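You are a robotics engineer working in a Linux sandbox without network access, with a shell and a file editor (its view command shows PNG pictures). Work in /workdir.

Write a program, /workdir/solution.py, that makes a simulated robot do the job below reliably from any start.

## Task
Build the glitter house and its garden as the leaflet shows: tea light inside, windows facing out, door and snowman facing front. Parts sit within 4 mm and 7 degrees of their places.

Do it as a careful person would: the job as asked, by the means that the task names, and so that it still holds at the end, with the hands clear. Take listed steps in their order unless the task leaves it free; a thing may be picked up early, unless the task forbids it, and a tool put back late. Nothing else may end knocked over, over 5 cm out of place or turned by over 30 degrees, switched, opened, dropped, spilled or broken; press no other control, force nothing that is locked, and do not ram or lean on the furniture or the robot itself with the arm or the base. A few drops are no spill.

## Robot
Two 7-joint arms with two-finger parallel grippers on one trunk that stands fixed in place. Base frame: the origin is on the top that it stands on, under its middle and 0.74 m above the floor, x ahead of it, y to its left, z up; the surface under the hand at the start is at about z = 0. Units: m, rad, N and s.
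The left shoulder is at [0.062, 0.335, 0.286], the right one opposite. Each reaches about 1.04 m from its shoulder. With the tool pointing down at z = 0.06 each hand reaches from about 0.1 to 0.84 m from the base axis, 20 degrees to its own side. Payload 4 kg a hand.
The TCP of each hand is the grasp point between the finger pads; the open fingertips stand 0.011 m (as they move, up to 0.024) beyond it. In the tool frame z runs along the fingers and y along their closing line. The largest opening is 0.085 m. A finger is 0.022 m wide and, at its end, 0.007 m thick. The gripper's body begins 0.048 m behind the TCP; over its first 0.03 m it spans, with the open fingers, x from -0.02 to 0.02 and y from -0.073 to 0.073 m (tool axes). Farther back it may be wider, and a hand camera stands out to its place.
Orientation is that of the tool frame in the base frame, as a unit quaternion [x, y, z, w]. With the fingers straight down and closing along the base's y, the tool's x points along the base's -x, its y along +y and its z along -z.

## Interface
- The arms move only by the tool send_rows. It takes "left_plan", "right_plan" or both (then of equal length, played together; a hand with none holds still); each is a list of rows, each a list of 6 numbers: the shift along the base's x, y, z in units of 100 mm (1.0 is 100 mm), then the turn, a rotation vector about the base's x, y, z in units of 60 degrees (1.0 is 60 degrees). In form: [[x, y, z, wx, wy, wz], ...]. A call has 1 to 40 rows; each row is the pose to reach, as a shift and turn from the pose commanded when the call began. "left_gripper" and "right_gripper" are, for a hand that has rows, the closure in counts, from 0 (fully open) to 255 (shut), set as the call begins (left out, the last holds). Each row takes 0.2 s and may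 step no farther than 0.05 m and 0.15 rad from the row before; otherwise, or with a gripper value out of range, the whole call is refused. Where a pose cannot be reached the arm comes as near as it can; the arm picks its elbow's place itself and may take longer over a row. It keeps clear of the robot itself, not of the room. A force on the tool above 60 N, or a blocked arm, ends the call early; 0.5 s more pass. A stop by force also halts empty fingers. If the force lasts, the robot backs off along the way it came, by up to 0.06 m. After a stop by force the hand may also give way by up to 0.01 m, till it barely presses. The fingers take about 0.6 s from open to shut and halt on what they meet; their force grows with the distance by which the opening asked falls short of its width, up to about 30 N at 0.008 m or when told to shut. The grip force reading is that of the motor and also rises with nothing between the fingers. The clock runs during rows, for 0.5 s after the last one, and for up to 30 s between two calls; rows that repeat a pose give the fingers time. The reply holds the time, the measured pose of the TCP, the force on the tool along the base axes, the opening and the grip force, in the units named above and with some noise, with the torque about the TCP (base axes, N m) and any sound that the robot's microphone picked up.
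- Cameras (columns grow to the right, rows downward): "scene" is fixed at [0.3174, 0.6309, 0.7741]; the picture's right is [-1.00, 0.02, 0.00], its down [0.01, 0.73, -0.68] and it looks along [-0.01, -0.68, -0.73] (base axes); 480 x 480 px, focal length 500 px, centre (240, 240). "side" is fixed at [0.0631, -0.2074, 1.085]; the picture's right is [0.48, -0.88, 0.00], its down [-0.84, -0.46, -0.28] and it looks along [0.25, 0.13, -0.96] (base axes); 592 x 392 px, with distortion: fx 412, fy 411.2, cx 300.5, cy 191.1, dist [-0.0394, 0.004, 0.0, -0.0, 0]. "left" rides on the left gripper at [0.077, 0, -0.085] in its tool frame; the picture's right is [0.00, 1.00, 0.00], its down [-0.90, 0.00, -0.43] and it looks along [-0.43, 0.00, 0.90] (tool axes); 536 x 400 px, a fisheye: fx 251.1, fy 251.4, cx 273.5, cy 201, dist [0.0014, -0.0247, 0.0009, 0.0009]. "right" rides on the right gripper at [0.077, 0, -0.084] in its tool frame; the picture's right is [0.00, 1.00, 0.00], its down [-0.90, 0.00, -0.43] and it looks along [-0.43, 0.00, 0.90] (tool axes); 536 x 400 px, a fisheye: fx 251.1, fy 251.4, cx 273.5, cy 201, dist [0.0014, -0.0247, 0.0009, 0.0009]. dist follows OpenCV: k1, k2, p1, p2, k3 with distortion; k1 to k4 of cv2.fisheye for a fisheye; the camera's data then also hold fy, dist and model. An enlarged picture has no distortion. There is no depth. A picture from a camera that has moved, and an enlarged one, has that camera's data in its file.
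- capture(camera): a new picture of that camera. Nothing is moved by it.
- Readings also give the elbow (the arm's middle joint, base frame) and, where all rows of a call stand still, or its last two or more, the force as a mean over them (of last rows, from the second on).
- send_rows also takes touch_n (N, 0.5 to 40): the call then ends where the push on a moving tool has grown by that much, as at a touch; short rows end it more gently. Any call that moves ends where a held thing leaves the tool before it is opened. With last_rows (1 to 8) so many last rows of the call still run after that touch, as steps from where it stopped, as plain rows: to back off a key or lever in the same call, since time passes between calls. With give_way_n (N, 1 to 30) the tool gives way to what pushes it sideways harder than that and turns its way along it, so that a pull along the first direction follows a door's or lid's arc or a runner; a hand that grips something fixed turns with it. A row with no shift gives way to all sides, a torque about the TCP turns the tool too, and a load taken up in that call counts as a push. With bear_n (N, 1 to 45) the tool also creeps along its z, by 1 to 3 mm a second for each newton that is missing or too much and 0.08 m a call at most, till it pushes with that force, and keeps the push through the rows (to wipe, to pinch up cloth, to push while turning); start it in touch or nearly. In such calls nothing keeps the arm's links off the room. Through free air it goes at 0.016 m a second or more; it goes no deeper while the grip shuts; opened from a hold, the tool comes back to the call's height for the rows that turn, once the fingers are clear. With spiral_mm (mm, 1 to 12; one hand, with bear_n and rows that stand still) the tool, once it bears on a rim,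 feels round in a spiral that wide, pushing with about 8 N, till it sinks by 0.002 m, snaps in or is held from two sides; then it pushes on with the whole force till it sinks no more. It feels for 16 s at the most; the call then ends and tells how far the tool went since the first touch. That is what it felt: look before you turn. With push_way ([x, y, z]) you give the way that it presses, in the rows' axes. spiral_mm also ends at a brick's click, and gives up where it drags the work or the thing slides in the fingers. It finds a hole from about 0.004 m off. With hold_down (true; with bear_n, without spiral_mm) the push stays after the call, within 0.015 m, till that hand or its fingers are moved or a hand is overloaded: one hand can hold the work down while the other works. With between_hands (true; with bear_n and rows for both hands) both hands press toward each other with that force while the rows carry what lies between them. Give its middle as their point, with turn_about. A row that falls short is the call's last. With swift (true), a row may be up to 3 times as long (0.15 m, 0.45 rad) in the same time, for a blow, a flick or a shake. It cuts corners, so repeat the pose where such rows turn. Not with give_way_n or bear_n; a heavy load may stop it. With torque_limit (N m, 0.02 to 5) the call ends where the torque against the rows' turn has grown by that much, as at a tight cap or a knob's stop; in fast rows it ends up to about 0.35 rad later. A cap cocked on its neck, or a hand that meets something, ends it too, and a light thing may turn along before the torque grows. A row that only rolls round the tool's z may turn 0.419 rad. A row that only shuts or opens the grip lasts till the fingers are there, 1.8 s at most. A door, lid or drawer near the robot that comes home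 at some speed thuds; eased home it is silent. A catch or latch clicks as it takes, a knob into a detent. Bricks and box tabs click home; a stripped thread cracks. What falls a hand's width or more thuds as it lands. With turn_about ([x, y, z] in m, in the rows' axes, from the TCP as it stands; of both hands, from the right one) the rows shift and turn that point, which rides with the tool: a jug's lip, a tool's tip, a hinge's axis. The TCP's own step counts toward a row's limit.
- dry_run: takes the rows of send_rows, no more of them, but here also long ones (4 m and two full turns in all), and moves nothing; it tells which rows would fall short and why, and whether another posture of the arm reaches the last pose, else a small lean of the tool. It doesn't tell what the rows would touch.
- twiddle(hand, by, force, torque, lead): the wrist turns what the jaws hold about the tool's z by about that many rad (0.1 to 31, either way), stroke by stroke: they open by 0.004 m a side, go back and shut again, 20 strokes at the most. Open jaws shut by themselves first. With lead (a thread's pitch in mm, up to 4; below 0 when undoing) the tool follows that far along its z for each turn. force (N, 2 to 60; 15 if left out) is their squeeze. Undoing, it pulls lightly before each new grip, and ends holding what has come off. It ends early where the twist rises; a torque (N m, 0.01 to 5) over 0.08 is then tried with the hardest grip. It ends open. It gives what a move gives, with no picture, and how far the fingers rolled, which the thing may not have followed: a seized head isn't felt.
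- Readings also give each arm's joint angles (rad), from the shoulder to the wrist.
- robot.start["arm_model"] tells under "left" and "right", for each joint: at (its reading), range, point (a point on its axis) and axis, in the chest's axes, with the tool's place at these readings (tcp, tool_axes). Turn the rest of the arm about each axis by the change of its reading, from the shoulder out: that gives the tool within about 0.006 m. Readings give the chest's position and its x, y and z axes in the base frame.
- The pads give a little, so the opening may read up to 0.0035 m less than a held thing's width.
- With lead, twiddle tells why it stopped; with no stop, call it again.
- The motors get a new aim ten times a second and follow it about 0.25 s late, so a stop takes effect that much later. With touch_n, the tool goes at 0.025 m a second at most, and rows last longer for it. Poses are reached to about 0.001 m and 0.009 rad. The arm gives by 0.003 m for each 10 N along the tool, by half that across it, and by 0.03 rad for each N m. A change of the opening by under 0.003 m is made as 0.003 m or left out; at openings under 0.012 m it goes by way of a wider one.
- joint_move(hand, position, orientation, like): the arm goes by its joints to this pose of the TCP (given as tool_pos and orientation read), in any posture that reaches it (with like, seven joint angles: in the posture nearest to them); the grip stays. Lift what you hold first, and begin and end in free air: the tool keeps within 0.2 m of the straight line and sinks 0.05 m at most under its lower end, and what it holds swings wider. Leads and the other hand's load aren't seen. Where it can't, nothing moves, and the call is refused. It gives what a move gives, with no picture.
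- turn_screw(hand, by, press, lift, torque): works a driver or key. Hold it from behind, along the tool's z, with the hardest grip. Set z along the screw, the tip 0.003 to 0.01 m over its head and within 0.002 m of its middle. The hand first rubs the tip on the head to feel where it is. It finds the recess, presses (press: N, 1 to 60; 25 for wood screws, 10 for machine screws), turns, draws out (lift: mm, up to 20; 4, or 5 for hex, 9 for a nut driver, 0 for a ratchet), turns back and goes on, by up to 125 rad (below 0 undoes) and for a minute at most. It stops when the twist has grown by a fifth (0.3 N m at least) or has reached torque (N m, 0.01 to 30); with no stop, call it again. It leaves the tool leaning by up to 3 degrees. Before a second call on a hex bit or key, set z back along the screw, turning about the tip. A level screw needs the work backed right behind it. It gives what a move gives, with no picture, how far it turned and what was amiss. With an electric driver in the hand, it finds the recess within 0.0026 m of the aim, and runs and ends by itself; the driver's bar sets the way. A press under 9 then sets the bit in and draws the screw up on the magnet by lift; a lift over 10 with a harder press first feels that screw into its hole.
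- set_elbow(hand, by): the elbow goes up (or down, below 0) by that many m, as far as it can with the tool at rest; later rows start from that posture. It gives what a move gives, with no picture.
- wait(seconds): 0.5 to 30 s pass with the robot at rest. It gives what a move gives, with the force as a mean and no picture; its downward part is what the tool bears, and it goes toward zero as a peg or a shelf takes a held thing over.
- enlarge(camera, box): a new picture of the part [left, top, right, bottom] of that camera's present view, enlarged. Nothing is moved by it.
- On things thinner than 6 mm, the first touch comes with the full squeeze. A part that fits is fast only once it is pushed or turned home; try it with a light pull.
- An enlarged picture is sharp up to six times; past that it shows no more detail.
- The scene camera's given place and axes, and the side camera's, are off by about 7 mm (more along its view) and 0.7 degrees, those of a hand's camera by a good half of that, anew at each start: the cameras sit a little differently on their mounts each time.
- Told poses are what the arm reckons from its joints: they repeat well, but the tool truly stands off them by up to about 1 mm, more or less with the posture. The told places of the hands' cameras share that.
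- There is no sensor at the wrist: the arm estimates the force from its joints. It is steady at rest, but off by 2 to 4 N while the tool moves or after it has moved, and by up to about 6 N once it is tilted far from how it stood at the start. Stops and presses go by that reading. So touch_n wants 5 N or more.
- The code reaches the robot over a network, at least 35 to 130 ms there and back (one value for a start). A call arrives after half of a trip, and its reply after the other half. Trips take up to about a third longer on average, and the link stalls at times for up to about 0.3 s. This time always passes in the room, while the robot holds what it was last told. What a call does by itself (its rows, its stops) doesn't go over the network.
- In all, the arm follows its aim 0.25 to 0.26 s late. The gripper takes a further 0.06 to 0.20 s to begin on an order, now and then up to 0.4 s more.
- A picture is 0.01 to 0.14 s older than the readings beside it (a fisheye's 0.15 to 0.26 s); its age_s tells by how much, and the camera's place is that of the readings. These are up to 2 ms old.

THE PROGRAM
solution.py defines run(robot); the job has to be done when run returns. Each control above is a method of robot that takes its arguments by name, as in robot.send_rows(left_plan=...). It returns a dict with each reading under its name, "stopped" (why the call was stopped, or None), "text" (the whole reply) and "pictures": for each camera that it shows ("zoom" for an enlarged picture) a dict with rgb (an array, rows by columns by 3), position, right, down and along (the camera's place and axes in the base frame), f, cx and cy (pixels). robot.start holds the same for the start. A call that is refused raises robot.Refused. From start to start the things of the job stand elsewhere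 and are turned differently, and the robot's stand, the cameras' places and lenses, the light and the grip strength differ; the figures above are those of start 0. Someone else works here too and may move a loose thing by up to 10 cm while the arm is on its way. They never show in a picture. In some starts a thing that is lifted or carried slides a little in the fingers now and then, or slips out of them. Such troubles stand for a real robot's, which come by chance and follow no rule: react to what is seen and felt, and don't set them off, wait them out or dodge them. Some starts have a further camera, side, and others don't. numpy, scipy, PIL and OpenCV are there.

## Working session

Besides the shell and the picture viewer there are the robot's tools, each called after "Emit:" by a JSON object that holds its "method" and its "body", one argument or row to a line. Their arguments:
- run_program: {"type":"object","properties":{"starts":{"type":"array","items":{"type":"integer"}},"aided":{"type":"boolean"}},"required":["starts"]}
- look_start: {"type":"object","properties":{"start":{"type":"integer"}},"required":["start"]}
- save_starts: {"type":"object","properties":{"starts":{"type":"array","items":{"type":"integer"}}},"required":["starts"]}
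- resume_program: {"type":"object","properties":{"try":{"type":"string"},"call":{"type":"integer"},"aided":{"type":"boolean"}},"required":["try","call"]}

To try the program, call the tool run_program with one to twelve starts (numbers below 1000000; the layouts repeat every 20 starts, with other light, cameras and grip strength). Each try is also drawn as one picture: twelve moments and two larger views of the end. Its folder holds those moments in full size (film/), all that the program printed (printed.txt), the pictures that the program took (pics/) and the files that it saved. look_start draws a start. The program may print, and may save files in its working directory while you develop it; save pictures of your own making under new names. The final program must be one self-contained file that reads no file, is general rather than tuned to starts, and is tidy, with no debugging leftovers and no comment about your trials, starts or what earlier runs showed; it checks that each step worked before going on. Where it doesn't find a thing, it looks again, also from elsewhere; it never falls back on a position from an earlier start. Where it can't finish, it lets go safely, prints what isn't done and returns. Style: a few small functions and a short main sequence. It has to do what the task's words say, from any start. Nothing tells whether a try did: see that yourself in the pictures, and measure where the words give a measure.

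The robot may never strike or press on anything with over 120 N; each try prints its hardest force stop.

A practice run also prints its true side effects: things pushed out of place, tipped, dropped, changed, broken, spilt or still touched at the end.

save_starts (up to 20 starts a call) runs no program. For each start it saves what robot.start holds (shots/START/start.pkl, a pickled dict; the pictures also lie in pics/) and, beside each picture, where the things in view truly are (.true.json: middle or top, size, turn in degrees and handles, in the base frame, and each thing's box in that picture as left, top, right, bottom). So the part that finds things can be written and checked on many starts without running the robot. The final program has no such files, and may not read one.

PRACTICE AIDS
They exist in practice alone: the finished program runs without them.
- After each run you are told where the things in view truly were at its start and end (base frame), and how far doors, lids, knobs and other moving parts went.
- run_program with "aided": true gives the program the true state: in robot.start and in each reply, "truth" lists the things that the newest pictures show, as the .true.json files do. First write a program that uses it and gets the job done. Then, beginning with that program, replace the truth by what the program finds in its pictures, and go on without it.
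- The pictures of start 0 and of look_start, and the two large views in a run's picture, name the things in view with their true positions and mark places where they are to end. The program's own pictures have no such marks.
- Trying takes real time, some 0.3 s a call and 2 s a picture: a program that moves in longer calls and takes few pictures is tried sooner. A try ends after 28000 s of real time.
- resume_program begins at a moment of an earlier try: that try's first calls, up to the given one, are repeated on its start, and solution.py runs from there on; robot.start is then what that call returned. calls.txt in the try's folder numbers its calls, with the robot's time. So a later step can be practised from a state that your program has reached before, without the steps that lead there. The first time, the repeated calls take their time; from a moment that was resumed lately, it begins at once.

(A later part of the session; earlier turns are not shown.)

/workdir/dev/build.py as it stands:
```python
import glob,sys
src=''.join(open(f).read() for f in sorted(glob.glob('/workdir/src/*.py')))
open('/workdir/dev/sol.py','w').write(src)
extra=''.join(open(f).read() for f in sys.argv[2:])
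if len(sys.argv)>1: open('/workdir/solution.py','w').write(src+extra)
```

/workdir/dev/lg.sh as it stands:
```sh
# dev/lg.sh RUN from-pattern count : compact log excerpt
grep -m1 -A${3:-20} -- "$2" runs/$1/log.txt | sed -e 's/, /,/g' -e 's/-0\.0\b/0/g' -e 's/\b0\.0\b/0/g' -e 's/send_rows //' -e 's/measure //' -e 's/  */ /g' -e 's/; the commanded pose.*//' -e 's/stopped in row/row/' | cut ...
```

```bash
cd /workdir; cat src/g_planning.py
```

```text
# ---------------------------------------------------------------- choosing grips

PLAY, LIFT, MEETING_HEIGHT = 12.0, 22.0, 290.0
Plan = namedtuple("Plan", "arm grip support seat giver", defaults=[None])


def hand_pose(plan, height=0):
    """The pose of the hand that holds the part at a height over the plan's seat."""
    return plan.support.T @ pose(z=height) @ plan.seat @ plan.grip.T


def hover_height(plan, part, obstacles):
    """The least height over the seat from which on the part and the hand are clear of everything."""
    hand = Hand(plan.arm, plan.grip.width, obstacles, (part.shape, inv(plan.grip.T)))
    clear = [hand.clearance(hand_pose(plan, height), 5) >= 5 for height in range(8, 160, 3)]
    return next((8 + 3 * k for k in range(len(clear)) if all(clear[k:k + 10])), 160)


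class Planner:
    """Finds the arm, grip and seat for a part that leave the most room and strain the least."""

    def __init__(self, cell, part, setbacks):
        self.cell, self.part, self.setbacks, self.rooms = cell, part, setbacks, {}
        self.holder = part.carrier if part.carrier in cell.arms else None
        self.obstacles = {arm: cell.obstacles(arm, part, self.holder) for arm in cell.arms}

    def tightness(self, arm, width, T):
        """A cost for the want of room round a grip at the pose T: open, and shut on the way straight up."""
        key = arm, width, *np.round(T[:3] * (50, 50, 50, 1)).flat
        if key not in self.rooms:
            least, shut = Hand(arm, width + PLAY, self.obstacles[arm]).clearance(T, 8), Hand(arm, width, self.obstacles[arm])
            for rise in range(0, 60, 12):
                least = shut.clearance(shifted(T, rise * UP), least) if least > 1 else 0
            self.rooms[key] = least
        return 60 / self.rooms[key] - 60 / 8 if self.rooms[key] > 1 else np.inf

    def tight_at_start(self, plan):
        if self.holder:
            return 0
        fouls = hand_shape(plan.grip.width + 4).distance(self.part.shape, inv(plan.grip.T), 0) < -0.5
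        return np.inf if fouls else self.tightness(plan.arm, plan.grip.width, self.part.T @ plan.grip.T)

    def tight_at_end(self, plan):
        return self.tightness(plan.arm, plan.grip.width, hand_pose(plan))

    def takes(self, grips):
        """The ways to take the part as it is now, as cost, arm and grip."""
        if self.holder:
            return [(0, self.holder, Grip(inv(self.part.local), self.holder.width, 0))]
        whims = np.random.default_rng(self.setbacks).uniform(0, 10 * self.setbacks, len(grips))  # lets a failed grip give way
        grips = [grip._replace(T=self.part.level() @ grip.T, cost=grip.cost + whim) for grip, whim in zip(grips, whims)]
        return [(grip.cost + arm.effort(self.part.T @ grip.T), arm, grip) for arm in self.cell.arms for grip in grips]

    def plans(self, takes, support, seats):
        plans = [(cost + 4 * k * (len(seats) < 5), Plan(arm, grip, support, seat))
                 for cost, arm, grip in takes if cost < np.inf for k, seat in enumerate(seats)]
        return [(cost + plan.arm.effort(hand_pose(plan)), plan) for cost, plan in plans]

    def workable(self, plan):
        """Whether the arm has a clear way to the part, on to the seat and out again."""
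        arm, grip, part, obstacles = plan.arm, plan.grip, self.part, self.obstacles[plan.arm]
        rest, seat = plan.giver.seat if plan.giver else part.T, plan.support.T @ plan.seat
        hover, loaded = hover_height(plan, part, obstacles), Hand(arm, grip.width, obstacles, (part.shape, inv(grip.T)))
        start, over, low, goal = rest @ grip.T, *(hand_pose(plan, height) for height in (hover + BACK_OFF, hover, 0))

        def empty(place):
            return Hand(arm, grip.width + PLAY, obstacles + [Thing(part.name, part.shape, place)])

        there = [] if arm is self.holder else empty(rest).approach(start)
        down = there is not None and loaded.passes(arm.line(over, low, 15), 3)
        across = down and next(loaded.routes(shifted(start, LIFT * UP), over), None)
        out = across and list(itertools.islice(empty(seat).ways_out(goal), 1))
        return out and arm.reaches(there + [start] + across + [goal] + out)

    def best(self, grips, support, seats, *penalties):
        ranked = best_first(self.plans(self.takes(grips), support, seats), self.tight_at_start, self.tight_at_end, *penalties)
        return next(filter(self.workable, itertools.islice(ranked, 20)), None)

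    def direct(self):
        return self.best(self.part.grips, self.part.support, self.part.seats)

    def onward(self, T):
        """The planner for when the part rests at the pose T."""
        planner = copy.copy(self)
        planner.part, planner.holder = copy.copy(self.part), None
        planner.part.put(T)
        return planner

    def dead_end(self, plan):
        """A cost that bars a stopover from which the part cannot go straight to its seat."""
        key = plan.seat.tobytes()
        if key not in self.rooms:
            self.rooms[key] = 0 if self.onward(plan.support.T @ plan.seat).direct() else np.inf
        return self.rooms[key]

    def by_stopover(self):
        grips = self.part.grips + self.part.spare_grips
        return next(filter(None, (self.best(grips, *stopover, self.dead_end) for stopover in self.cell.stopovers(self.part))), None)

    def meetings(self, give, take):
        """Pairs of a cost and the taker's plan, for poses in which one hand can hold the part out to the other."""
        a, b = give.grip.T, take.grip.T
        giving, taking = (hand_shape(round(plan.grip.width + PLAY)) for plan in (give, take))
        between = [inv(a) @ b @ pose(z=-back) for back in (0, 20, 40)]
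        gaps = (min(giving.distance(taking, T, 6), taking.distance(giving, inv(T), 6)) for T in between)
        if angle(a[:3, 2], b[:3, 2]) < 55 or any(gap < 6 for gap in gaps):
            return []
        up, left = -unit(a[:3, 2] + b[:3, 2]), unit(b[:3, 2] - a[:3, 2]) * give.arm.sign
        upright = frame((0, 0, 0), np.array([np.cross(left, up), left, up])) @ frame(-(a[:3, 3] + b[:3, 3]) / 2)
        seats = [pose(x, y, MEETING_HEIGHT, yaw, pitch) @ upright
                 for x, y, yaw, pitch in itertools.product((260, 380), (-120, 0, 120), (0, -30, 30), (0, -30))]
        costs = [give.arm.effort(seat @ a) + take.arm.effort(seat @ b) for seat in seats]
        return [(costs[k], take._replace(giver=give._replace(seat=seats[k]))) for k in np.argsort(costs)[:2]]

    def handed_over(self):
        part, pairs = self.part, []
        gives = [(cost, Plan(arm, grip, self.cell.table, None)) for cost, arm, grip in self.takes(part.spare_grips + part.grips)]
        for arm in self.cell.arms:
            own = list(itertools.islice(best_first([(c, p) for c, p in gives if p.arm is not arm], self.tight_at_start), 8))
            seated = self.plans([(grip.cost, arm, grip) for grip in part.grips * bool(own)], part.support, part.seats)
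            for k, take in enumerate(itertools.islice(best_first(seated, self.tight_at_end), 12)):
                for j, give in enumerate(own):
                    ends = 2 * j + k + self.tight_at_start(give) + self.tight_at_end(take) + give.arm.effort(part.T @ give.grip.T)
                    pairs += [(cost + ends, plan) for cost, plan in self.meetings(give, take)]
        return next((p for p in itertools.islice(best_first(pairs), 20) if self.workable(p.giver) and self.workable(p)), None)

    def into_the_open(self):
        part = self.part
        if part.carrier:
            return None
        grips, seats = part.grips + part.spare_grips + chance_pinches(part), self.cell.laid_out(part, part.T)
        elsewhere = [seat for seat in seats if norm(moved(seat, part.shape.middle) - part.middle()) > 60]
        return self.best(grips, self.cell.table, seats, self.dead_end) or self.best(grips, self.cell.table, elsewhere)

    def choose(self):
        """Straight to the seat if that can be done; else to where it can be gripped anew, by way of the other hand, or to more room.

        A hold that has failed once is given up for a new one.
        """
        ways = [self.direct, self.by_stopover][::-1 if self.holder and self.setbacks else 1] + [self.handed_over, self.into_the_open]
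        return next(filter(None, (way() for way in ways)), None)


# ---------------------------------------------------------------- pushing a fallen plate

Push = namedtuple("Push", "arm path gap force outcome")  # force: N to bear down with; outcome: things and their poses after it
SHIFTS = [far * pose(yaw=yaw)[:3, 0] for far in (25, 50, 80, 120, 160) for yaw in range(0, 360, 20)]


class Pusher(Planner):
    """Finds a push with the fingertips after which a plate that lies about flat is nearer to being gripped."""

    def pushing(self, paths, gap, force, outcome):
        """The push along the easiest of the paths, given with their costs, on which a hand keeps clear of everything."""
        options = [(cost + max(arm.effort(path[0]), arm.effort(path[-1])), (arm, path)) for cost, path in paths for arm in self.cell.arms]
        for arm, path in best_first(options):
            hand, raised = Hand(arm, gap, [t for t in self.obstacles[arm] if t.name not in BOARDS]), pose(z=5) @ path
            out = hand.passes(raised[::2], 4) and list(itertools.islice(hand.ways_out(raised[-1]), 1))
            there = out and hand.approach(raised[0])
            if there and arm.reaches([*there, *path, *out]):
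                return Push(arm, list(path), gap, force, outcome)
        return None

    def docks(self):
        """Pairs of a board and a pose on the table, at one of its sides, that has the board behind it."""
        for board, yaw in itertools.product((self.cell.base, *self.cell.racks), range(0, 360, 90)):
            length, depth, _ = np.abs(moved(pose(yaw=yaw), board_size(board)))
            for x in np.linspace(55 - length, length - 55, 5):
                yield board, pose(*board.T[:2, 3], 0, yaw_of(board.T) + yaw) @ pose(x, -depth)

    def stood_up(self):
        """Tips up a gable that lies with its foot toward a board. Its peak rests against the fingers, and the board gives way."""
        part, gap = self.part, 16
        for board, dock in self.docks() if part.too_wide else ():
            (x, y, z), rise = (inv(dock) @ part.T)[:3, 3], 90 - angle(part.T[:3, 2], UP)
            if abs(x) < 22 and -35 < y < 6 and z < 6 and abs(rise) < 12 and angle(unit(part.T[:2, 2]), -dock[:2, 1]) < 6:
                roll = 90 - rise * (rise > 4)
                feet = [pose(x, at, roll=roll) for at in np.arange(y - 16, 5, 5)]
                feet += [pose(x, 5 + 6 * min(2 * s, 1) ** 0.7, -1.6 * s, roll=roll - (roll + 5) * s) for s in np.linspace(0, 1, 36)]
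                tips = [moved(dock, moved(foot, (GABLE[3][1] - gap / 2) * UP) + (0, -11, fingertip(gap))) for foot in feet]
                paths = [(0, np.array([tool_pose(*tip, yaw_of(dock) + yaw, 0) for tip in tips])) for yaw in (90, -90)]
                upright = dock @ feet[-1] @ pose(yaw=180 * (part.T[2, 1] < 0))
                return self.pushing(paths, gap, 0, [(board, shifted(board.T, 11 * dock[:3, 1])), (part, upright)])
        return None

    def skid(self, stations):
        """The part's poses while it slides through stations (x, y and yaw from where it is), or None if something is in its way."""
        part, middle, steps = self.part, self.part.middle(), [np.zeros(3)]
        for a, b in zip([np.zeros(3), *stations], stations):
            for k, step in enumerate(np.linspace(a, b, int(max(norm((b - a)[:2]) / 6, abs(b - a)[2] / 2)) + 2)[1:-1]):
                steps.append(step + 9 * pose(yaw=45 * k)[:3, 0] * (a[2] != b[2]))  # it turns more readily while it circles
            steps.append(b)
        flat = pose(yaw=yaw_of(part.T), roll=90 * np.sign(part.T[2, 1]))
        others = [t for t in self.cell.scene + trunk() if t.name != part.name]
        poses = set_down(part.shape, np.array([pose(yaw=yaw) @ flat for _, _, yaw in steps])[:, :3, :3], (middle + steps)[:, :2], others)

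        def room(T):
            return np.array([t.shape.distance(part.shape, inv(t.T) @ shifted(T, 2.5 * UP), 2) for t in others])

        least = room(poses[0]) - 0.5
        return poses if np.diff(poses[:, 2, 3]).max() < 1 and all((room(T) > least).all() for T in poses[::-3]) else None

    def skids(self, routes):
        routes = sorted(routes, key=lambda route: norm(np.diff([np.zeros(3), *route], axis=0), axis=1).sum())
        return itertools.islice((poses for poses in map(self.skid, routes) if poses is not None), 40)

    def routes_to_docks(self):
        """Stations on ways that take a gable to a board and turn its foot toward that."""
        part = self.part
        for _, dock in self.docks():
            turn = (yaw_of(dock) - yaw_of(part.T) + 180 * (part.T[2, 1] > 0)) % 360 - 180
            before, end = (((dock @ pose(y=y))[:3, 3] - part.middle()) * (1, 1, 0) for y in (-76 - min(19, abs(turn)), -76))
            for via in [before, *SHIFTS[36:72:3]]:
                yield [via, before, before + turn * UP, end + turn * UP]

    def can_be_gripped(self):
        takes = self.takes(self.part.spare_grips)
        return any(cost + self.tight_at_start(Plan(arm, grip, None, None)) < np.inf for cost, arm, grip in takes)

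    def dragged(self):
        """Slides the plate, with the fingertips on it, to where it can be gripped or stood up, or a part of that way."""
        part = self.part
        gap, reach, routes = (50, 0.1, self.routes_to_docks()) if part.too_wide else (16, 0.3, [[shift] for shift in SHIFTS])
        spots = np.array([(0, 0, 0), (1, 0, 0), (-1, 0, 0), UP, -UP]) * reach * np.ptp(part.shape.corners, axis=0) @ part.T[:2, :3].T
        hand = Hand(None, gap, [t for t in self.cell.scene if t is not part and t.name not in BOARDS])
        presses = [grip for at in spots for grip in pinches(gap, 1.5, (0,), (0, -25, 25), range(0, 180, 30), at, norm(at) / 4)
                   if hand.clearance(shifted(grip.T, part.middle() + 5 * UP), 4) >= 4]
        for poses in self.skids(routes) if presses else ():
            if self.onward(poses[-1]).stood_up() if part.too_wide else all(self.onward(T).can_be_gripped() for T in poses[-3::2]):
                middles = poses @ inv(poses[0]) @ frame(moved(poses[0], part.shape.middle))
                unturned = sum(turn_between(T, poses[0]) < 0.1 for T in poses)
                for count in (len(poses), unturned) if 6 < unturned < len(poses) else (len(poses),):
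                    push = self.pushing([(grip.cost, middles[:count] @ grip.T) for grip in presses], gap, 14, [(part, poses[count - 1])])
                    if push:
                        return push
        return None

    def shoved_off(self, board):
        """Shoves the plate by its upper edge off a board on which it lies by half."""
        part, gap, top = self.part, 16, board_size(board)[2] + board.T[2, 3]
        for poses in self.skids([shift] for shift in SHIFTS):
            way = (poses[-1] - poses[0])[:2, 3]
            ahead = pose(*part.middle()[:2], 0, np.degrees(np.arctan2(way[1], way[0])))
            points = moved(inv(ahead) @ part.T, part.shape.cloud)
            x, _, z = min(points[np.abs(points[:, 1]) < 15], key=lambda point: point[0] + point[2])
            if z > 8 and board.shape.distance(part.shape, inv(board.T) @ poses[-1], 6) >= 6:
                tips = np.array([ahead @ pose(at) for at in np.arange(x - 18, x - 8 + norm(way), 5)])
                paths = [(grip.cost, tips @ grip.T) for lowest in (z - 4, min(top + 0.7, z + 1.5))
                         for grip in pinches(gap, lowest, (0,), (0, -15, 15), (0, 90))]
                clear = [(cost, path) for cost, path in paths if Hand(None, gap, [board, part]).clearance(path[0], 0.3) >= 0.3]
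                push = self.pushing(clear, gap, 0, [(part, poses[-1])])
                if push:
                    return push
        return None

    def choose(self):
        part, heights = self.part, moved(self.part.T, self.part.shape.outline)[:, 2]
        if part.carrier or part.grips[0].width > 5 or abs(part.T[2, 1]) < 0.8 or part.middle()[2] > 40:
            return None
        for board in (self.cell.base, *self.cell.racks):
            touches = board.shape.distance(part.shape, inv(board.T) @ part.T, 3) < 3
            if touches and heights.min() + 8 < board_size(board)[2] < heights.max() + 2:
                return self.stood_up() or self.shoved_off(board) or self.dragged()
        return self.stood_up() or self.dragged()
```

```bash
cd /workdir; cat src/h_building.py
```

```text
# ---------------------------------------------------------------- building

DITHER = [(0, 0), (0, 1), (0, -1), (1.2, 0), (-1.2, 0)]  # where to try in turn while a part catches on the rim of its slot


class Builder(Cell):
    """Takes the parts to their seats."""

    def free_spots(self, part):
        """Three roomy places on the table, well apart."""
        others, chosen = [t for t in self.scene + trunk() if t is not part], []

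        def cost(spot):
            room = min(t.shape.distance(part.shape, inv(t.T) @ pose(*spot, 20), 90) for t in others)
            return 0.2 * abs(spot[0] - 220) + 0.08 * abs(spot[1]) - room

        for spot in sorted(itertools.product(range(130, 500, 30), range(-480, 481, 40)), key=cost):
            if all(norm(np.subtract(spot, other)) > 110 for other in chosen):
                chosen.append(spot)
        return chosen[:3]

    def laid_out(self, part, attitude):
        """Poses on free places of the table, in an attitude that is turned all round."""
        turns = np.array([pose(yaw=yaw) @ attitude for yaw in range(0, 360, 30)])[:, :3, :3]
        return [T for spot in self.free_spots(part) for T in set_down(part.shape, turns, np.tile(spot, (len(turns), 1)), [])]

    def stopovers(self, part):
        """Supports, and seats on them, from which a part can be gripped anew."""
        if part.rack:
            return [(part.rack, part.rack_slots)]
        attitudes = [pose(roll=tilt) @ pose(yaw=90) @ inv(part.level()) for tilt, _ in part.rests[:1 + part.rolls]]
        return [(self.table, self.laid_out(part, attitude)) for attitude in attitudes]

    def carry(self, arm, goal, gap=None):
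        if not self.travel(arm, goal, gap):
            raise Trouble("there is no clear way")

    def pick(self, part, plan):
        """Takes a part from where it rests, or from the other hand."""
        arm, grip, giver = plan.arm, plan.grip, plan.giver and plan.giver.arm
        way = self.hand(arm, grip.width + PLAY).retreat(part.T @ grip.T)
        self.carry(arm, shifted(part.T @ grip.T, way * BACK_OFF), grip.width + PLAY)
        self.check(part, [self.view(a, part.middle(), part.shape.radius + 25) for a in (arm, giver) if a])
        goal = (part.T if giver else part.straightened()) @ grip.T @ pose(z=grip.dip)
        if turn_between(arm.T, goal) > 30:
            raise Trouble("it is turned another way than was thought")
        arm.glide(shifted(goal, way * (BACK_OFF - 15)), 46)
        arm.glide(goal, 10)
        arm.width = grip.width
        if not arm.holds(part) or abs(arm.gap - grip.width) > 1.6 + 0.13 * grip.width:
            self.let_go(arm)
            raise Lost(part)
        part.put(arm.T @ inv(grip.T @ pose(z=grip.dip)), arm)
        if giver:
            self.let_go(giver)
            self.park(giver)
        arm.glide(shifted(arm.T, LIFT * UP), 6)

    def let_go(self, arm):
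        arm.fingers(arm.width + PLAY)
        arm.glide(shifted(arm.T, self.hand(arm).retreat(arm.T) * BACK_OFF))

    def lay_down(self, arm):
        """Puts what a hand holds on a free place of the table, by touch."""
        part = self.load(arm)
        self.carry(arm, shifted(arm.T, np.r_[self.free_spots(part)[0], part.shape.radius + 40] - part.middle()))
        arm.follow(arm.line(arm.T, shifted(arm.T, -UP * self.hand(arm).lowest(arm.T)), 4), touch_n=8)
        part.put(part.T)
        self.let_go(arm)

    def put_away(self, arm):
        if self.load(arm):
            self.lay_down(arm)
        self.park(arm)

    def measure(self, part, plan):
        """Fits the part, and what it is to sit on, to what both hands see."""
        focus = (part.middle() + moved(plan.support.T @ plan.seat, part.shape.middle) + part.T[:3, 3]) / 3
        radius = 0.8 * (part.shape.radius + norm(part.middle() - focus) + 30)
        views = [self.view(arm, focus, radius) for arm in (plan.arm, self.other(plan.arm))]
        free = [(t, (0.5, 0.5, 0.5, 2, 2, 0.5) if t.carrier else (2, 2, 1, 0.1, 0.1, 1))
                for t in (plan.support.carrier, plan.support) if t not in (None, self.table)]
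        closing = np.round(np.abs(plan.grip.T[:3, 1]))
        free.append((part, np.r_[4 - 4 * closing, 5 * closing] if part.carrier is plan.arm and plan.grip.width < 5 else part.freedom))
        missed = track(views, free, self.scene, [(views[:1], WOBBLE), (views[1:], WOBBLE * 1.5)])
        if missed:
            raise Lost(missed)

    def aim(self, part, plan, height):
        """Holds the part over its seat, by eye. Returns the plan with the grip as it truly is."""
        arm = plan.arm
        for _ in range(3):
            self.measure(part, plan)
            spin = yaw_of(plan.grip.T @ part.local) * (part.rolls and plan.support is self.table)
            plan = plan._replace(grip=plan.grip._replace(T=inv(part.local)), seat=plan.seat @ pose(yaw=spin))
            goal, end = hand_pose(plan, height), hand_pose(plan)
            room = Hand(arm, arm.gap, self.obstacles(arm, self.other(arm))).clearance(end, 0)
            if turn_between(arm.T, goal) > 20 or arm.strain(end) > 1.1 or room < -1:
                raise Trouble("it has shifted too far in the hand")
            if norm(moved(goal @ part.local, part.shape.outline) - moved(part.T, part.shape.outline), axis=1).max() < 3:
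                break
            arm.glide(goal, 6)
        return plan

    def lower(self, part, plan, height, way):
        """Takes the part from a height over its seat down a way, given as offsets from the seat, and tries again where it catches."""
        arm = plan.arm
        for aside in DITHER:
            plan = self.aim(part, plan, height)
            seat = plan.seat @ pose(*aside)
            place, hold = plan.support.T @ frame(seat[:3, 3]), frame((0, 0, 0), seat[:3, :3]) @ plan.grip.T
            stations = [arm.T, *(place @ step @ hold for step in (pose(z=height), *way))]
            arm.follow([T for a, b in zip(stations, stations[1:]) for T in arm.line(a, b, 4)], touch_n=15)
            if not arm.holds(part):
                raise Lost(part)
            self.measure(part, plan)
            if (inv(plan.support.T) @ part.T - plan.seat - way[-1])[2, 3] < 2.3:
                return
            arm.glide(stations[1], 6)
        raise Trouble("it catches on its way in")

    def place(self, part, plan):
        arm = plan.arm
        plan = plan._replace(grip=plan.grip._replace(T=inv(part.local)))
        hover = hover_height(plan, part, self.obstacles(arm))
        self.carry(arm, hand_pose(plan, hover + BACK_OFF))
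        if plan.support is not self.table:
            board = plan.support.carrier or plan.support
            self.check(board, [self.view(arm, hand_pose(plan)[:3, 3], 120)])
        high = arm.T
        try:
            arm.glide(hand_pose(plan, hover + SAG), 15)
            hands = [Thing("hand", hand_shape(round(arm.gap)), hand_pose(plan, height)) for height in (0, hover)]
            watcher = self.face(Thing(part.name, part.shape, plan.support.T @ plan.seat), [self.other(arm)],
                                part.watched_from[-1:], hands + arm.parts()[1:], arm.T[:3, 1], hover)
            part.watched_from.append(watcher.camera())
            heights = [hover, *(h for h in part.pauses if h < hover - 10)]
            for height, target in zip(heights, heights[1:]):
                self.lower(part, plan, height, [pose(z=target)])
            way_in = {part.support: part.way_in, part.rack: circling(RACK_TOP - RACK_SLOT_FLOOR)}.get(plan.support, [])
            self.lower(part, plan, heights[-1], way_in + [pose(z=-0.3)])
        except Trouble:
            arm.follow(arm.line(arm.T, shifted(arm.T, UP * (high - arm.T)[2, 3]), 6))
            raise
        part.put(part.T)
        self.let_go(arm)
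        self.measure(part, plan)
        part.settle()

    def push(self, part, plan):
        """Pushes a part with the fingertips, and looks where that has left it."""
        arm, start, hand = plan.arm, plan.path[0], self.hand(plan.arm, plan.gap)
        if plan.force:
            start = shifted(start, UP * (part.middle()[2] + 10 - hand.lowest(start)))
        self.carry(arm, shifted(start, hand.retreat(shifted(start, 5 * UP)) * BACK_OFF), plan.gap)
        arm.glide(start, 10)
        if plan.force:
            arm.drag(plan.path, plan.force)
        else:
            arm.follow(plan.path)
        for thing, T in plan.outcome:
            thing.T = T
        arm.follow(arm.line(arm.T, shifted(arm.T, 18 * UP), 3))
        if not self.examine(part):
            raise Lost(part)

    def move(self, part, setbacks):
        """Takes a part to its seat, or a step toward that."""
        self.park(*self.arms)
        rest, = set_down(part.shape, part.T[None, :3, :3], part.middle()[None, :2], self.scene)
        if part.carrier is None and 0 < (rest - part.T)[2, 3] < 2:  # it cannot truly lie under the surface
            part.T = rest
        plan = Planner(self, part, setbacks).choose() or Pusher(self, part, setbacks).choose()
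        if not plan:
            self.lost = part
            raise Trouble("there is no way to handle it")
        if isinstance(plan, Push):
            return self.push(part, plan)
        if plan.giver:
            if part.carrier is not plan.giver.arm:
                self.pick(part, plan.giver)
            self.carry(plan.giver.arm, hand_pose(plan.giver))
        if part.carrier is not plan.arm:
            self.pick(part, plan)
        self.place(part, plan)

    def install(self, part):
        """Brings a part to its seat, and tries again where a step fails. Returns False if that has upset an earlier part."""
        setbacks = inspected = unseen = 0
        for _ in range(15):
            try:
                if part.carrier in self.arms and not part.carrier.holds(part):
                    part.put(shifted(part.T, UP * (20 - part.middle()[2])))
                    self.lost = part
                unseen = unseen + 1 if self.lost is part and part.carrier in self.arms else 0
                if unseen > 2:
                    self.lay_down(part.carrier)
                if self.lost and self.lost.carrier not in self.arms:
                    self.find_again(self.lost)
                self.lost = None
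                if part.carrier is part.support:
                    return True
                if setbacks >= inspected + 1 and part.carrier not in self.arms:
                    inspected = setbacks
                    self.inspect()
                if any(earlier.carrier is not earlier.support for earlier in self.parts[:self.parts.index(part)]):
                    for arm in self.arms:
                        self.put_away(arm)
                    return False
                self.move(part, int(setbacks))
            except Lost as missing:
                self.lost = missing.args[0]
                setbacks += 0.5
            except Trouble as trouble:
                print(f"{part.name}: {trouble}")
                setbacks += 1
        raise Stuck(f"the {part.name} does not get to its place")

    def inspect(self):
        """Looks at what is built from three sides, and closely at what seems amiss. Tells whether the model is complete."""
        views = []
        for _ in range(3):
            views.append(self.look_at(self.base, 0, views))
        if track(views, [(self.base, self.base.freedom)], self.scene, [([view], WOBBLE) for view in views[1:]]):
            self.find_again(self.base)
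            return False
        for part in [part for part in self.parts if part.carrier is part.support]:
            seat = part.local
            if sum(len(visible_edges(view, part, self.scene, 500)[0]) for view in views) > 60:
                if track(views, [(part, part.freedom)], self.scene) or not part.settle():
                    part.put(part.support.T @ seat)
                    if not self.examine(part) or not part.settle():
                        self.find_again(part)
        return all(part.carrier is part.support for part in self.parts)

    def build(self):
        """Installs the parts in the leaflet's order, and goes back to any that has been upset."""
        for _ in range(6):
            if all(map(self.install, self.parts)) and self.inspect():
                return
        raise Stuck("the parts do not stay in their places")


def run(robot):
    builder = Builder(robot)
    try:
        builder.survey()
        builder.build()
    except (Trouble, Stuck) as trouble:
        missing = [part.name for part in builder.parts if part.carrier is not part.support or part is builder.lost]
        print(f"Stopped, as {trouble}. Not in place: {', '.join(missing)}.")
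    for arm in builder.arms:
        try:
            builder.put_away(arm)
        except Trouble as trouble:
            print(f"The {arm.side} hand is not clear, as {trouble}.")
```

Emit:
{"method": "resume_program", "body": {
  "try": "039_start205",
  "call": 143,
  "aided": true
}}

```text
start 205: the program ran to its end; ended at 971 s after 180 calls; force stops 0; side effects: none; picture: runs/045_start205/film.png
truly, at the start (base frame, m): snowy base middle [0.353, 0.016, 0.013], turned -99.0 degrees; battery tea light middle [0.283, 0.233, 0.037], turned 90.0 degrees; door wall middle [0.374, 0.345, 0.066], turned -90.0 degrees; back wall middle [0.43, 0.345, 0.066], turned -90.0 degrees; side wall middle [0.378, 0.233, 0.042], turned -90.0 degrees; side wall middle [0.43, 0.233, 0.042], turned -90.0 degrees; house roof middle [0.429, -0.421, 0.049], turned -56.0 degrees; green tree half middle [0.253, -0.227, 0.057], turned -90.0 degrees; teal tree half middle [0.365, -0.227, 0.057], turned -90.0 degrees; green tree half middle [0.309, -0.227, 0.057], turned -90.0 degrees; teal tree half middle [0.421, -0.227, 0.057], turned -90.0 degrees; picket fence middle [0.263, 0.345, 0.029], turned -90.0 degrees; picket fence middle [0.318, 0.345, 0.029], turned -90.0 degrees; snowman body middle [0.479, -0.235, 0.015], turned -84.0 degrees; snowman head middle [0.182, -0.188, 0.015], turned -5.0 degrees; street lamp middle [0.263, -0.383, 0.053], turned -90.0 degrees
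truly, at the end (base frame, m): snowy base middle [0.353, 0.016, 0.013], turned -99.0 degrees; battery tea light middle [0.385, 0.01, 0.04], turned 151.0 degrees; door wall middle [0.33, 0.34, 0.065], turned -89.0 degrees; back wall middle [0.468, 0.325, 0.002], turned -89.0 degrees; side wall middle [0.339, 0.23, 0.042], turned -89.0 degrees; side wall middle [0.391, 0.231, 0.042], turned -89.0 degrees; house roof middle [0.429, -0.421, 0.049], turned -56.0 degrees; green tree half middle [0.253, -0.227, 0.057], turned -90.0 degrees; teal tree half middle [0.365, -0.227, 0.057], turned -90.0 degrees; green tree half middle [0.309, -0.227, 0.057], turned -90.0 degrees; teal tree half middle [0.421, -0.227, 0.057], turned -90.0 degrees; picket fence middle [0.222, 0.339, 0.029], turned -89.0 degrees; picket fence middle [0.277, 0.339, 0.029], turned -89.0 degrees; snowman body middle [0.479, -0.235, 0.015], turned -84.0 degrees; snowman head middle [0.182, -0.188, 0.015], turned -5.0 degrees; street lamp middle [0.263, -0.383, 0.053], turned -90.0 degrees
Stopped, as enough pushes. Not in place: back wall, door wall, left wall, right wall, roof, left green tree half, right green tree half, left teal tree half, right teal tree half, street lamp, snowman body, snowman head, left fence, right fence.
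```

```bash
cd /workdir; bash dev/lg.sh 045_start205 "choose" 70 190
```

```text
 160 395.0 choose back wall NONE
 161 395.0 choose PUSH back wall left press 0 rows 7 lean 0 turn 0 to [460.2,330.6,1.5,-65.1,75.4,-75.4]
 170 418.1 fit_closely #3 examine back wall 0.95 1v True col 0.83 [450.5,327.2,0.6,-67.2,71.8,-72.5] true[1.1,-1.1,1.0] y-94.0/-94 t90/89.6
 173 426.0 fit_closely #4 examine back wall 0.97 2v True col 0.71 [450.6,326.6,0.6,-67.2,72.2,-72.1] true[1.0,-0.5,1.3] y-94.0/-94 t90/89.9
 175 431.7 choose back wall NONE
 176 431.7 choose PUSH back wall left press 0 rows 41 lean 0 turn 0 to [436.2,326.6,-1.6,3.9,-3.9,-90.0]
 185 461.6 fit_closely #5 examine back wall 0.24 1v False col 0.22 [505.5,311.3,17.2,-70.5,-65.4,75.3] true[48.9,10.7,-18.3] y-91.0/91 t90/87.1
 189 474.5 fit_closely #6 examine back wall 0.17 2v False col 0.15 [458.9,258.2,43.7,-44.8,-91.8,-69.7] true[54.1,6.2,-38.1] y-91.0/-172 t90/93.4
 196 493.2 spot #7 back wall 0.61 [434.6,321.7,1.8,-71.0,69.3,-70.5]
 199 517.5 fit_closely #8 examine back wall 0.93 1v True col 0.80 [435.7,322.3,2.3,-69.5,70.1,-70.2] true[-0.2,-0.3,0.1] y-91.0/-91 t90/90.4
 203 533.9 fit_closely #9 examine back wall 0.93 2v True col 0.66 [435.5,322.5,1.0,-68.6,70.1,-70.1] true[0,-0.3,0.9] y-91.0/-91 t90/89.9
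 203 533.9 find_again back wall
 205 548.7 choose back wall NONE
 206 548.7 choose PUSH back wall left press 0 rows 41 lean 0 turn 0 to [425.2,322.5,-1.6,3.9,-3.9,-90.0]
 215 581.1 fit_closely #10 examine back wall 0.24 1v False col 0.32 [494.4,305.9,28.5,-75.7,-65.3,73.0] true[56.1,15.7,-25.5] y-90.0/89 t90/90.9
 219 594.4 fit_closely #11 examine back wall 0.16 2v False col 0.28 [432.6,254.3,63.1,-63.4,-112.5,-76.7] true[56.6,13.7,-38.5] y-90.0/148 t90/112.4
 226 613.0 spot #12 back wall 0.51 [431.0,321.7,-0.4,-68.2,68.4,-68.1]
 229 636.6 fit_closely #13 examine back wall 0.91 1v True col 0.64 [431.7,324.4,0.1,-69.1,69.9,-69.3] true[-0.2,-1.0,2.1] y-90.0/-90 t90/90.3
 233 652.9 fit_closely #14 examine back wall 0.91 2v True col 0.53 [431.2,324.3,0.3,-68.9,69.8,-69.6] true[0.3,-0.7,1.6] y-90.0/-91 t90/90.0
 233 652.9 find_again back wall
 239 680.7 joint_move left gap 85.1 0.1 F [1.5,0.1,0.8] z 329.8 
 246 693.4 #15 inspect base 0.93 d[-0.1,0.6,0,0,0,0] true[0.9,0.1,-0.6] y-99.0/-99 t0/0
 246 693.4 #15 inspect tea light 0.85 d[0.6,0.1,-0.8,-0.5,0.2,0] true[1.2,-0.2,1.6] y151.0/-99 t0/0.5
 246 693.4 inspect False
 249 703.3 choose back wall NONE
 250 703.3 choose PUSH back wall left press 0 rows 42 lean 0 turn 0 to [414.2,324.3,-1.6,3.9,-3.9,-90.0]
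 259 734.6 fit_closely #16 examine back wall 0.23 1v False col 0.29 [483.2,308.0,26.5,-74.9,-64.1,74.8] true[56.2,16.1,-25.3] y-90.0/89 t90/89.2
 263 747.6 fit_closely #17 examine back wall 0.17 2v False col 0.34 [421.0,261.1,61.7,-59.7,-121.8,-77.8] true[55.9,10.7,-33.4] y-90.0/150 t90/116.3
 270 766.3 spot #18 back wall 0.49 [420.4,326.7,-1.0,-67.4,69.9,-71.7]
 273 790.3 fit_closely #19 examine back wall 0.9 1v True col 0.65 [422.2,326.1,-0.9,-69.1,69.4,-68.7] true[-1.7,-1.3,3.0] y-90.0/-90 t90/90.1
 277 804.8 fit_closely #20 examine back wall 0.92 2v True col 0.53 [421.1,325.1,0.2,-69.3,69.2,-69.0] true[-0.6,-0.3,1.8] y-90.0/-90 t90/90.0
 277 804.8 find_again back wall
 279 820.5 choose back wall NONE
 280 820.5 choose PUSH back wall left press 0 rows 42 lean 0 turn 0 to [403.2,325.1,-1.6,3.9,-3.9,-90.0]
 289 851.9 fit_closely #21 examine back wall 0.25 1v False col 0.22 [472.1,309.0,28.1,-76.2,-66.2,74.0] true[55.3,15.7,-24.6] y-89.0/90 t90/91.4
 293 864.6 fit_closely #22 examine back wall 0.18 2v False col 0.12 [455.8,288.6,1.6,-50.5,-30.1,58.6] true[56.1,13.9,-32.9] y-89.0/63 t90/56.0
 300 881.8 spot #23 back wall 0.49 [408.4,321.5,-2.3,-68.2,65.6,-67.1]
 303 906.5 fit_closely #24 examine back wall 0.85 1v True col 0.67 [409.9,325.5,-0.8,-69.6,68.9,-68.1] true[-1.3,-1.5,3.0] y-89.0/-89 t90/90.2
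 307 922.8 fit_closely #25 examine back wall 0.9 2v True col 0.53 [409.0,324.7,-0.1,-69.6,68.7,-68.4] true[-0.5,-0.6,2.1] y-89.0/-89 t90/90.0
 307 922.8 find_again back wall
 319 956.1 #26 inspect base 0.94 d[-0.1,0.2,0,0,0,0] true[0.7,0.1,-0.6] y-99.0/-99 t0/0
 319 956.1 #26 inspect tea light 0.86 d[0.6,0,-0.9,-0.5,0.3,0] true[1.0,-0.3,1.6] y151.0/-99 t0/0.6
 319 956.1 inspect False
 322 966.1 choose back wall NONE
 323 966.1 choose PUSH back wall left press 0 rows 42 lean 0 turn 0 to [392.2,324.7,-1.6,3.9,-3.9,-90.0]
 323 966.1 PRINT Stopped,as enough pushes. Not in place: back wall,door wall,left wall,right wall,roof,left green tree half,right green tree half,left teal tree half,right teal tree half,str
 323 966.1 END real 746 cpu 298
```

View /workdir/runs/045_start205/film.png

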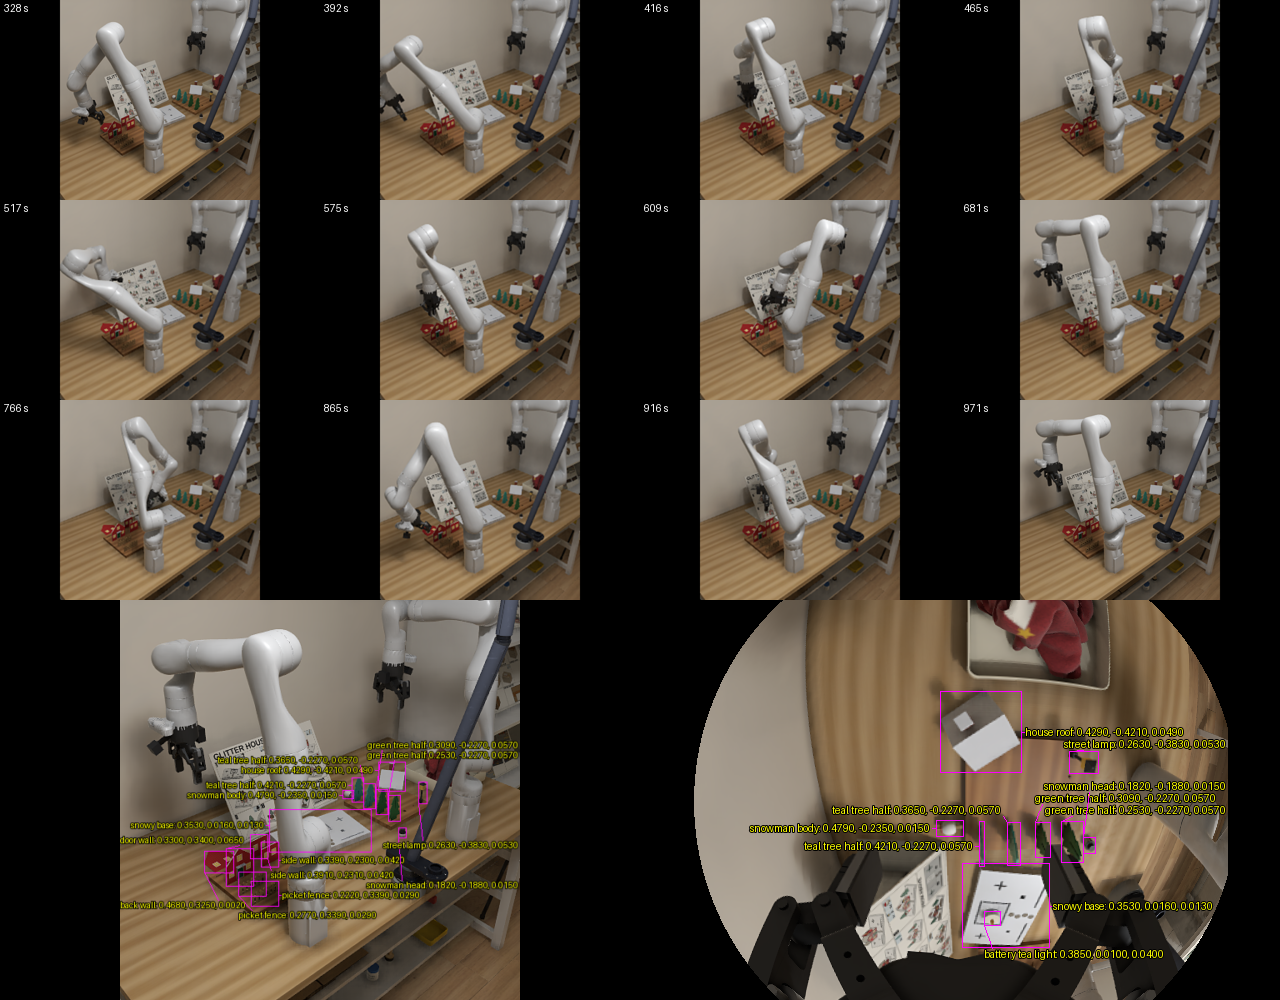

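```bash
cd /workdir; cat dev/hook_flip_ok.py; echo ------; cat dev/hook_stop.py; echo -----; cat dev/resume.py; echo; sed -n 150,185p runs/045_start205/calls.txt | cut -c1-220
```

```text
# ---- development hook: tips a flat gable up against the rack
def truths(b, arm, at):
    b.view(arm, at, 250); return {q['name']: q for q in STATE['truth']}

def _run(robot):
    b = Builder(robot); b.survey(); wall = b.parts[1]; rack = b.racks[0]; arm = b.arms[0]; wall.put(wall.T)
    local = pose(yaw=-90) @ pose(0, -110); cen = lambda q: np.array(q['centre']) * 1000
    d0 = None; rack0 = rack.T
    for kind, z0, stops in [('side', 0.0, (6, 20, 50, 95)), ('back', 0.0, (6, 20, 50, 95)), ('side', -1, (6, 20, 50, 95)), ('back', -1, (6, 20, 50, 95))]:
        q = truths(b, arm, wall.middle())
        if 'door wall' in q:
            d0 = cen(q['door wall']) if d0 is None else d0; rack.T = shifted(rack0, cen(q['door wall']) - d0)
        side = rack.T @ local; c = cen(q['back wall']); wall.put(pose(c[0], c[1], 1.5, q['back wall']['yaw'], roll=90) @ frame(-wall.shape.middle))
        x, y, _ = moved(inv(side) @ wall.T, 119 * UP)
        def at(a):
            u, v = 1.5 + 6 * min(a / 45, 1) ** 0.7, 1.5 * a / 90; a = np.radians(a)
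            return u - 119 * np.cos(a), z0 + 119 * np.sin(a) - v
        off, yaws, gap = (11, (90, -90), 1) if kind == 'side' else (7.5 + 10, (0, 180), 20)
        hand = lambda p, yaw: side @ pose(x, p[0] - off, p[1] + fingertip(gap), yaw) @ DOWN
        yaw = min(yaws, key=lambda w: arm.strain(hand(at(0), w)))
        b.carry(arm, hand((y - 6, 60), yaw), gap); arm.glide(hand((y - 6, z0), yaw), 10)
        note('TRIAL', kind, z0, 'down', robot.wait(seconds=0.5)['left_force'], arm.gap)
        arm.follow(arm.line(arm.T, hand(at(0), yaw), 5)); a0 = 0
        for a1 in stops:
            why = arm.follow([hand(at(a), yaw) for a in np.linspace(a0, a1, int((a1 - a0) / 2.5) + 2)[1:]]); a0 = a1
            q = truths(b, arm, moved(arm.T, 40 * UP)); w = q.get('back wall')
            note('TRIAL', a1, why, w and (w['tilt'], np.round(moved(inv(side), cen(w)))), 'rack', 'door wall' in q and d0 is not None and cen(q['door wall']) - d0, round(arm.gap, 1))
            if w and w['tilt'] > 88: break
        arm.follow(arm.line(arm.T, shifted(arm.T, 20 * UP), 3)); b.rise(arm); w = truths(b, arm, wall.middle())['back wall']
        note('TRIAL end', w['tilt'])
        if w['tilt'] < 80: return
------


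def build(self):
    wall = self.parts[1]; wall.put(wall.T); self.lost = wall; self.parts[0].settle(); self.install(wall)
Builder.build = build
_push = Builder.push
def push(self, *a):
    STATE['pushes'] = STATE.get('pushes', 0) + 1
    if STATE['pushes'] > 5: raise Stuck('enough pushes')
    _push(self, *a)
Builder.push = push
-----
# resume.py RUN "log pattern" [extra.py]: builds solution.py to go on from the first log line that matches; prints the call number
import sys,pickle,base64,re,subprocess,numpy as np
run,pat=sys.argv[1:3]
n=int(next(l for l in open(f'/workdir/runs/{run}/log.txt') if re.search(pat,l)).split()[0])
S=pickle.load(open(f'/workdir/runs/{run}/snaps.pkl','rb'))
s=next((q for q in S if q['n']>n),S[-1]); st=pickle.load(open('/workdir/shots/0/start.pkl','rb'))
arms={}
for side in ('left','right'):
    v=next(v for q in S if q['label']=='examine' for v in q['views'][-1:] if v['side']==side) if any(q['label']=='examine' and q['views'][-1]['side']==side for q in S) else None
    v=next(v for q in S if q['label'] in('examine','check','measure') for v in q['views'][-1:] if v['side']==side)
    arms[side]=dict(correction=(np.linalg.inv(v['told'])@v['local']).tolist(),white=v['white'].tolist(),mount=v['mount'].tolist())
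state=dict(things=[(a,T.tolist(),c) for a,T,c in s['things']],arms=arms,point={h:np.array(st['arm_model'][h]['point']).tolist() for h in arms},lens={k:float(st['pictures']['left'][k]) for k in('f','cx','cy')})
open('/tmp/res.py','w').write(f'''
SAVED={state!r}
def _init(self, robot, side):
    self.robot, self.side, self.sign = robot, side, 1 if side == "left" else -1
    self.shoulder = np.add([0, 0, 0.286], SAVED["point"][side][1]) * 1000
    self.lens = dict(SAVED["lens"], rgb=np.zeros((400, 536, 3))); self.width = OPEN
    self.home = tool_pose(450, 400 * self.sign, 330, -90 * self.sign, 0)
    for k, v in SAVED["arms"][side].items(): setattr(self, k, np.array(v))
    self.aim = None; self.read(robot.wait(seconds=0.5))
Arm.__init__ = _init
def _survey(self):
    known = {{t.name: t for t in [self.base, *self.racks, *self.parts, Thing("leaflet", leaflet_shape()), Thing("tray", Shape([(UNKNOWN, box((-141, 141), (-123, 123), (0, 70)))], 10)), Thing("room wall", Shape([(CREAM, box((0, 50), (-900, 900), (0, 700)))]))]}}
    for name, T, c in SAVED["things"]: known[name].put(np.array(T)); self.scene.append(known[name])
    for name, T, c in SAVED["things"]: known[name].put(np.array(T), known.get(c))
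    STATE['n'] = {n} + 2
Cell.survey = _survey
''')
subprocess.run(['python3','/workdir/dev/build.py','x','/workdir/dev/hook.py','/tmp/res.py',*sys.argv[3:]]); print('call',n)

150 342.7 s send_rows
151 344.7 s send_rows
152 344.8 s enlarge
153 360.9 s dry_run
154 363.3 s send_rows
155 363.4 s enlarge
156 372.2 s dry_run
157 378.2 s send_rows
158 378.3 s enlarge
159 392.2 s dry_run
160 395.0 s send_rows
161 400.2 s dry_run
162 400.4 s dry_run
163 405.4 s send_rows
164 407.6 s send_rows
165 409.8 s send_rows
166 412.0 s send_rows
167 415.6 s send_rows
168 415.7 s dry_run
169 418.1 s send_rows
170 418.1 s enlarge
171 420.8 s dry_run
172 426.0 s send_rows
173 426.1 s enlarge
174 428.5 s dry_run
175 431.7 s send_rows
176 435.3 s dry_run
177 435.5 s dry_run
178 440.7 s send_rows
179 442.7 s send_rows
180 451.3 s send_rows
181 452.3 s send_rows
182 454.5 s send_rows
183 456.0 s dry_run
184 461.6 s send_rows
185 461.7 s enlarge
```

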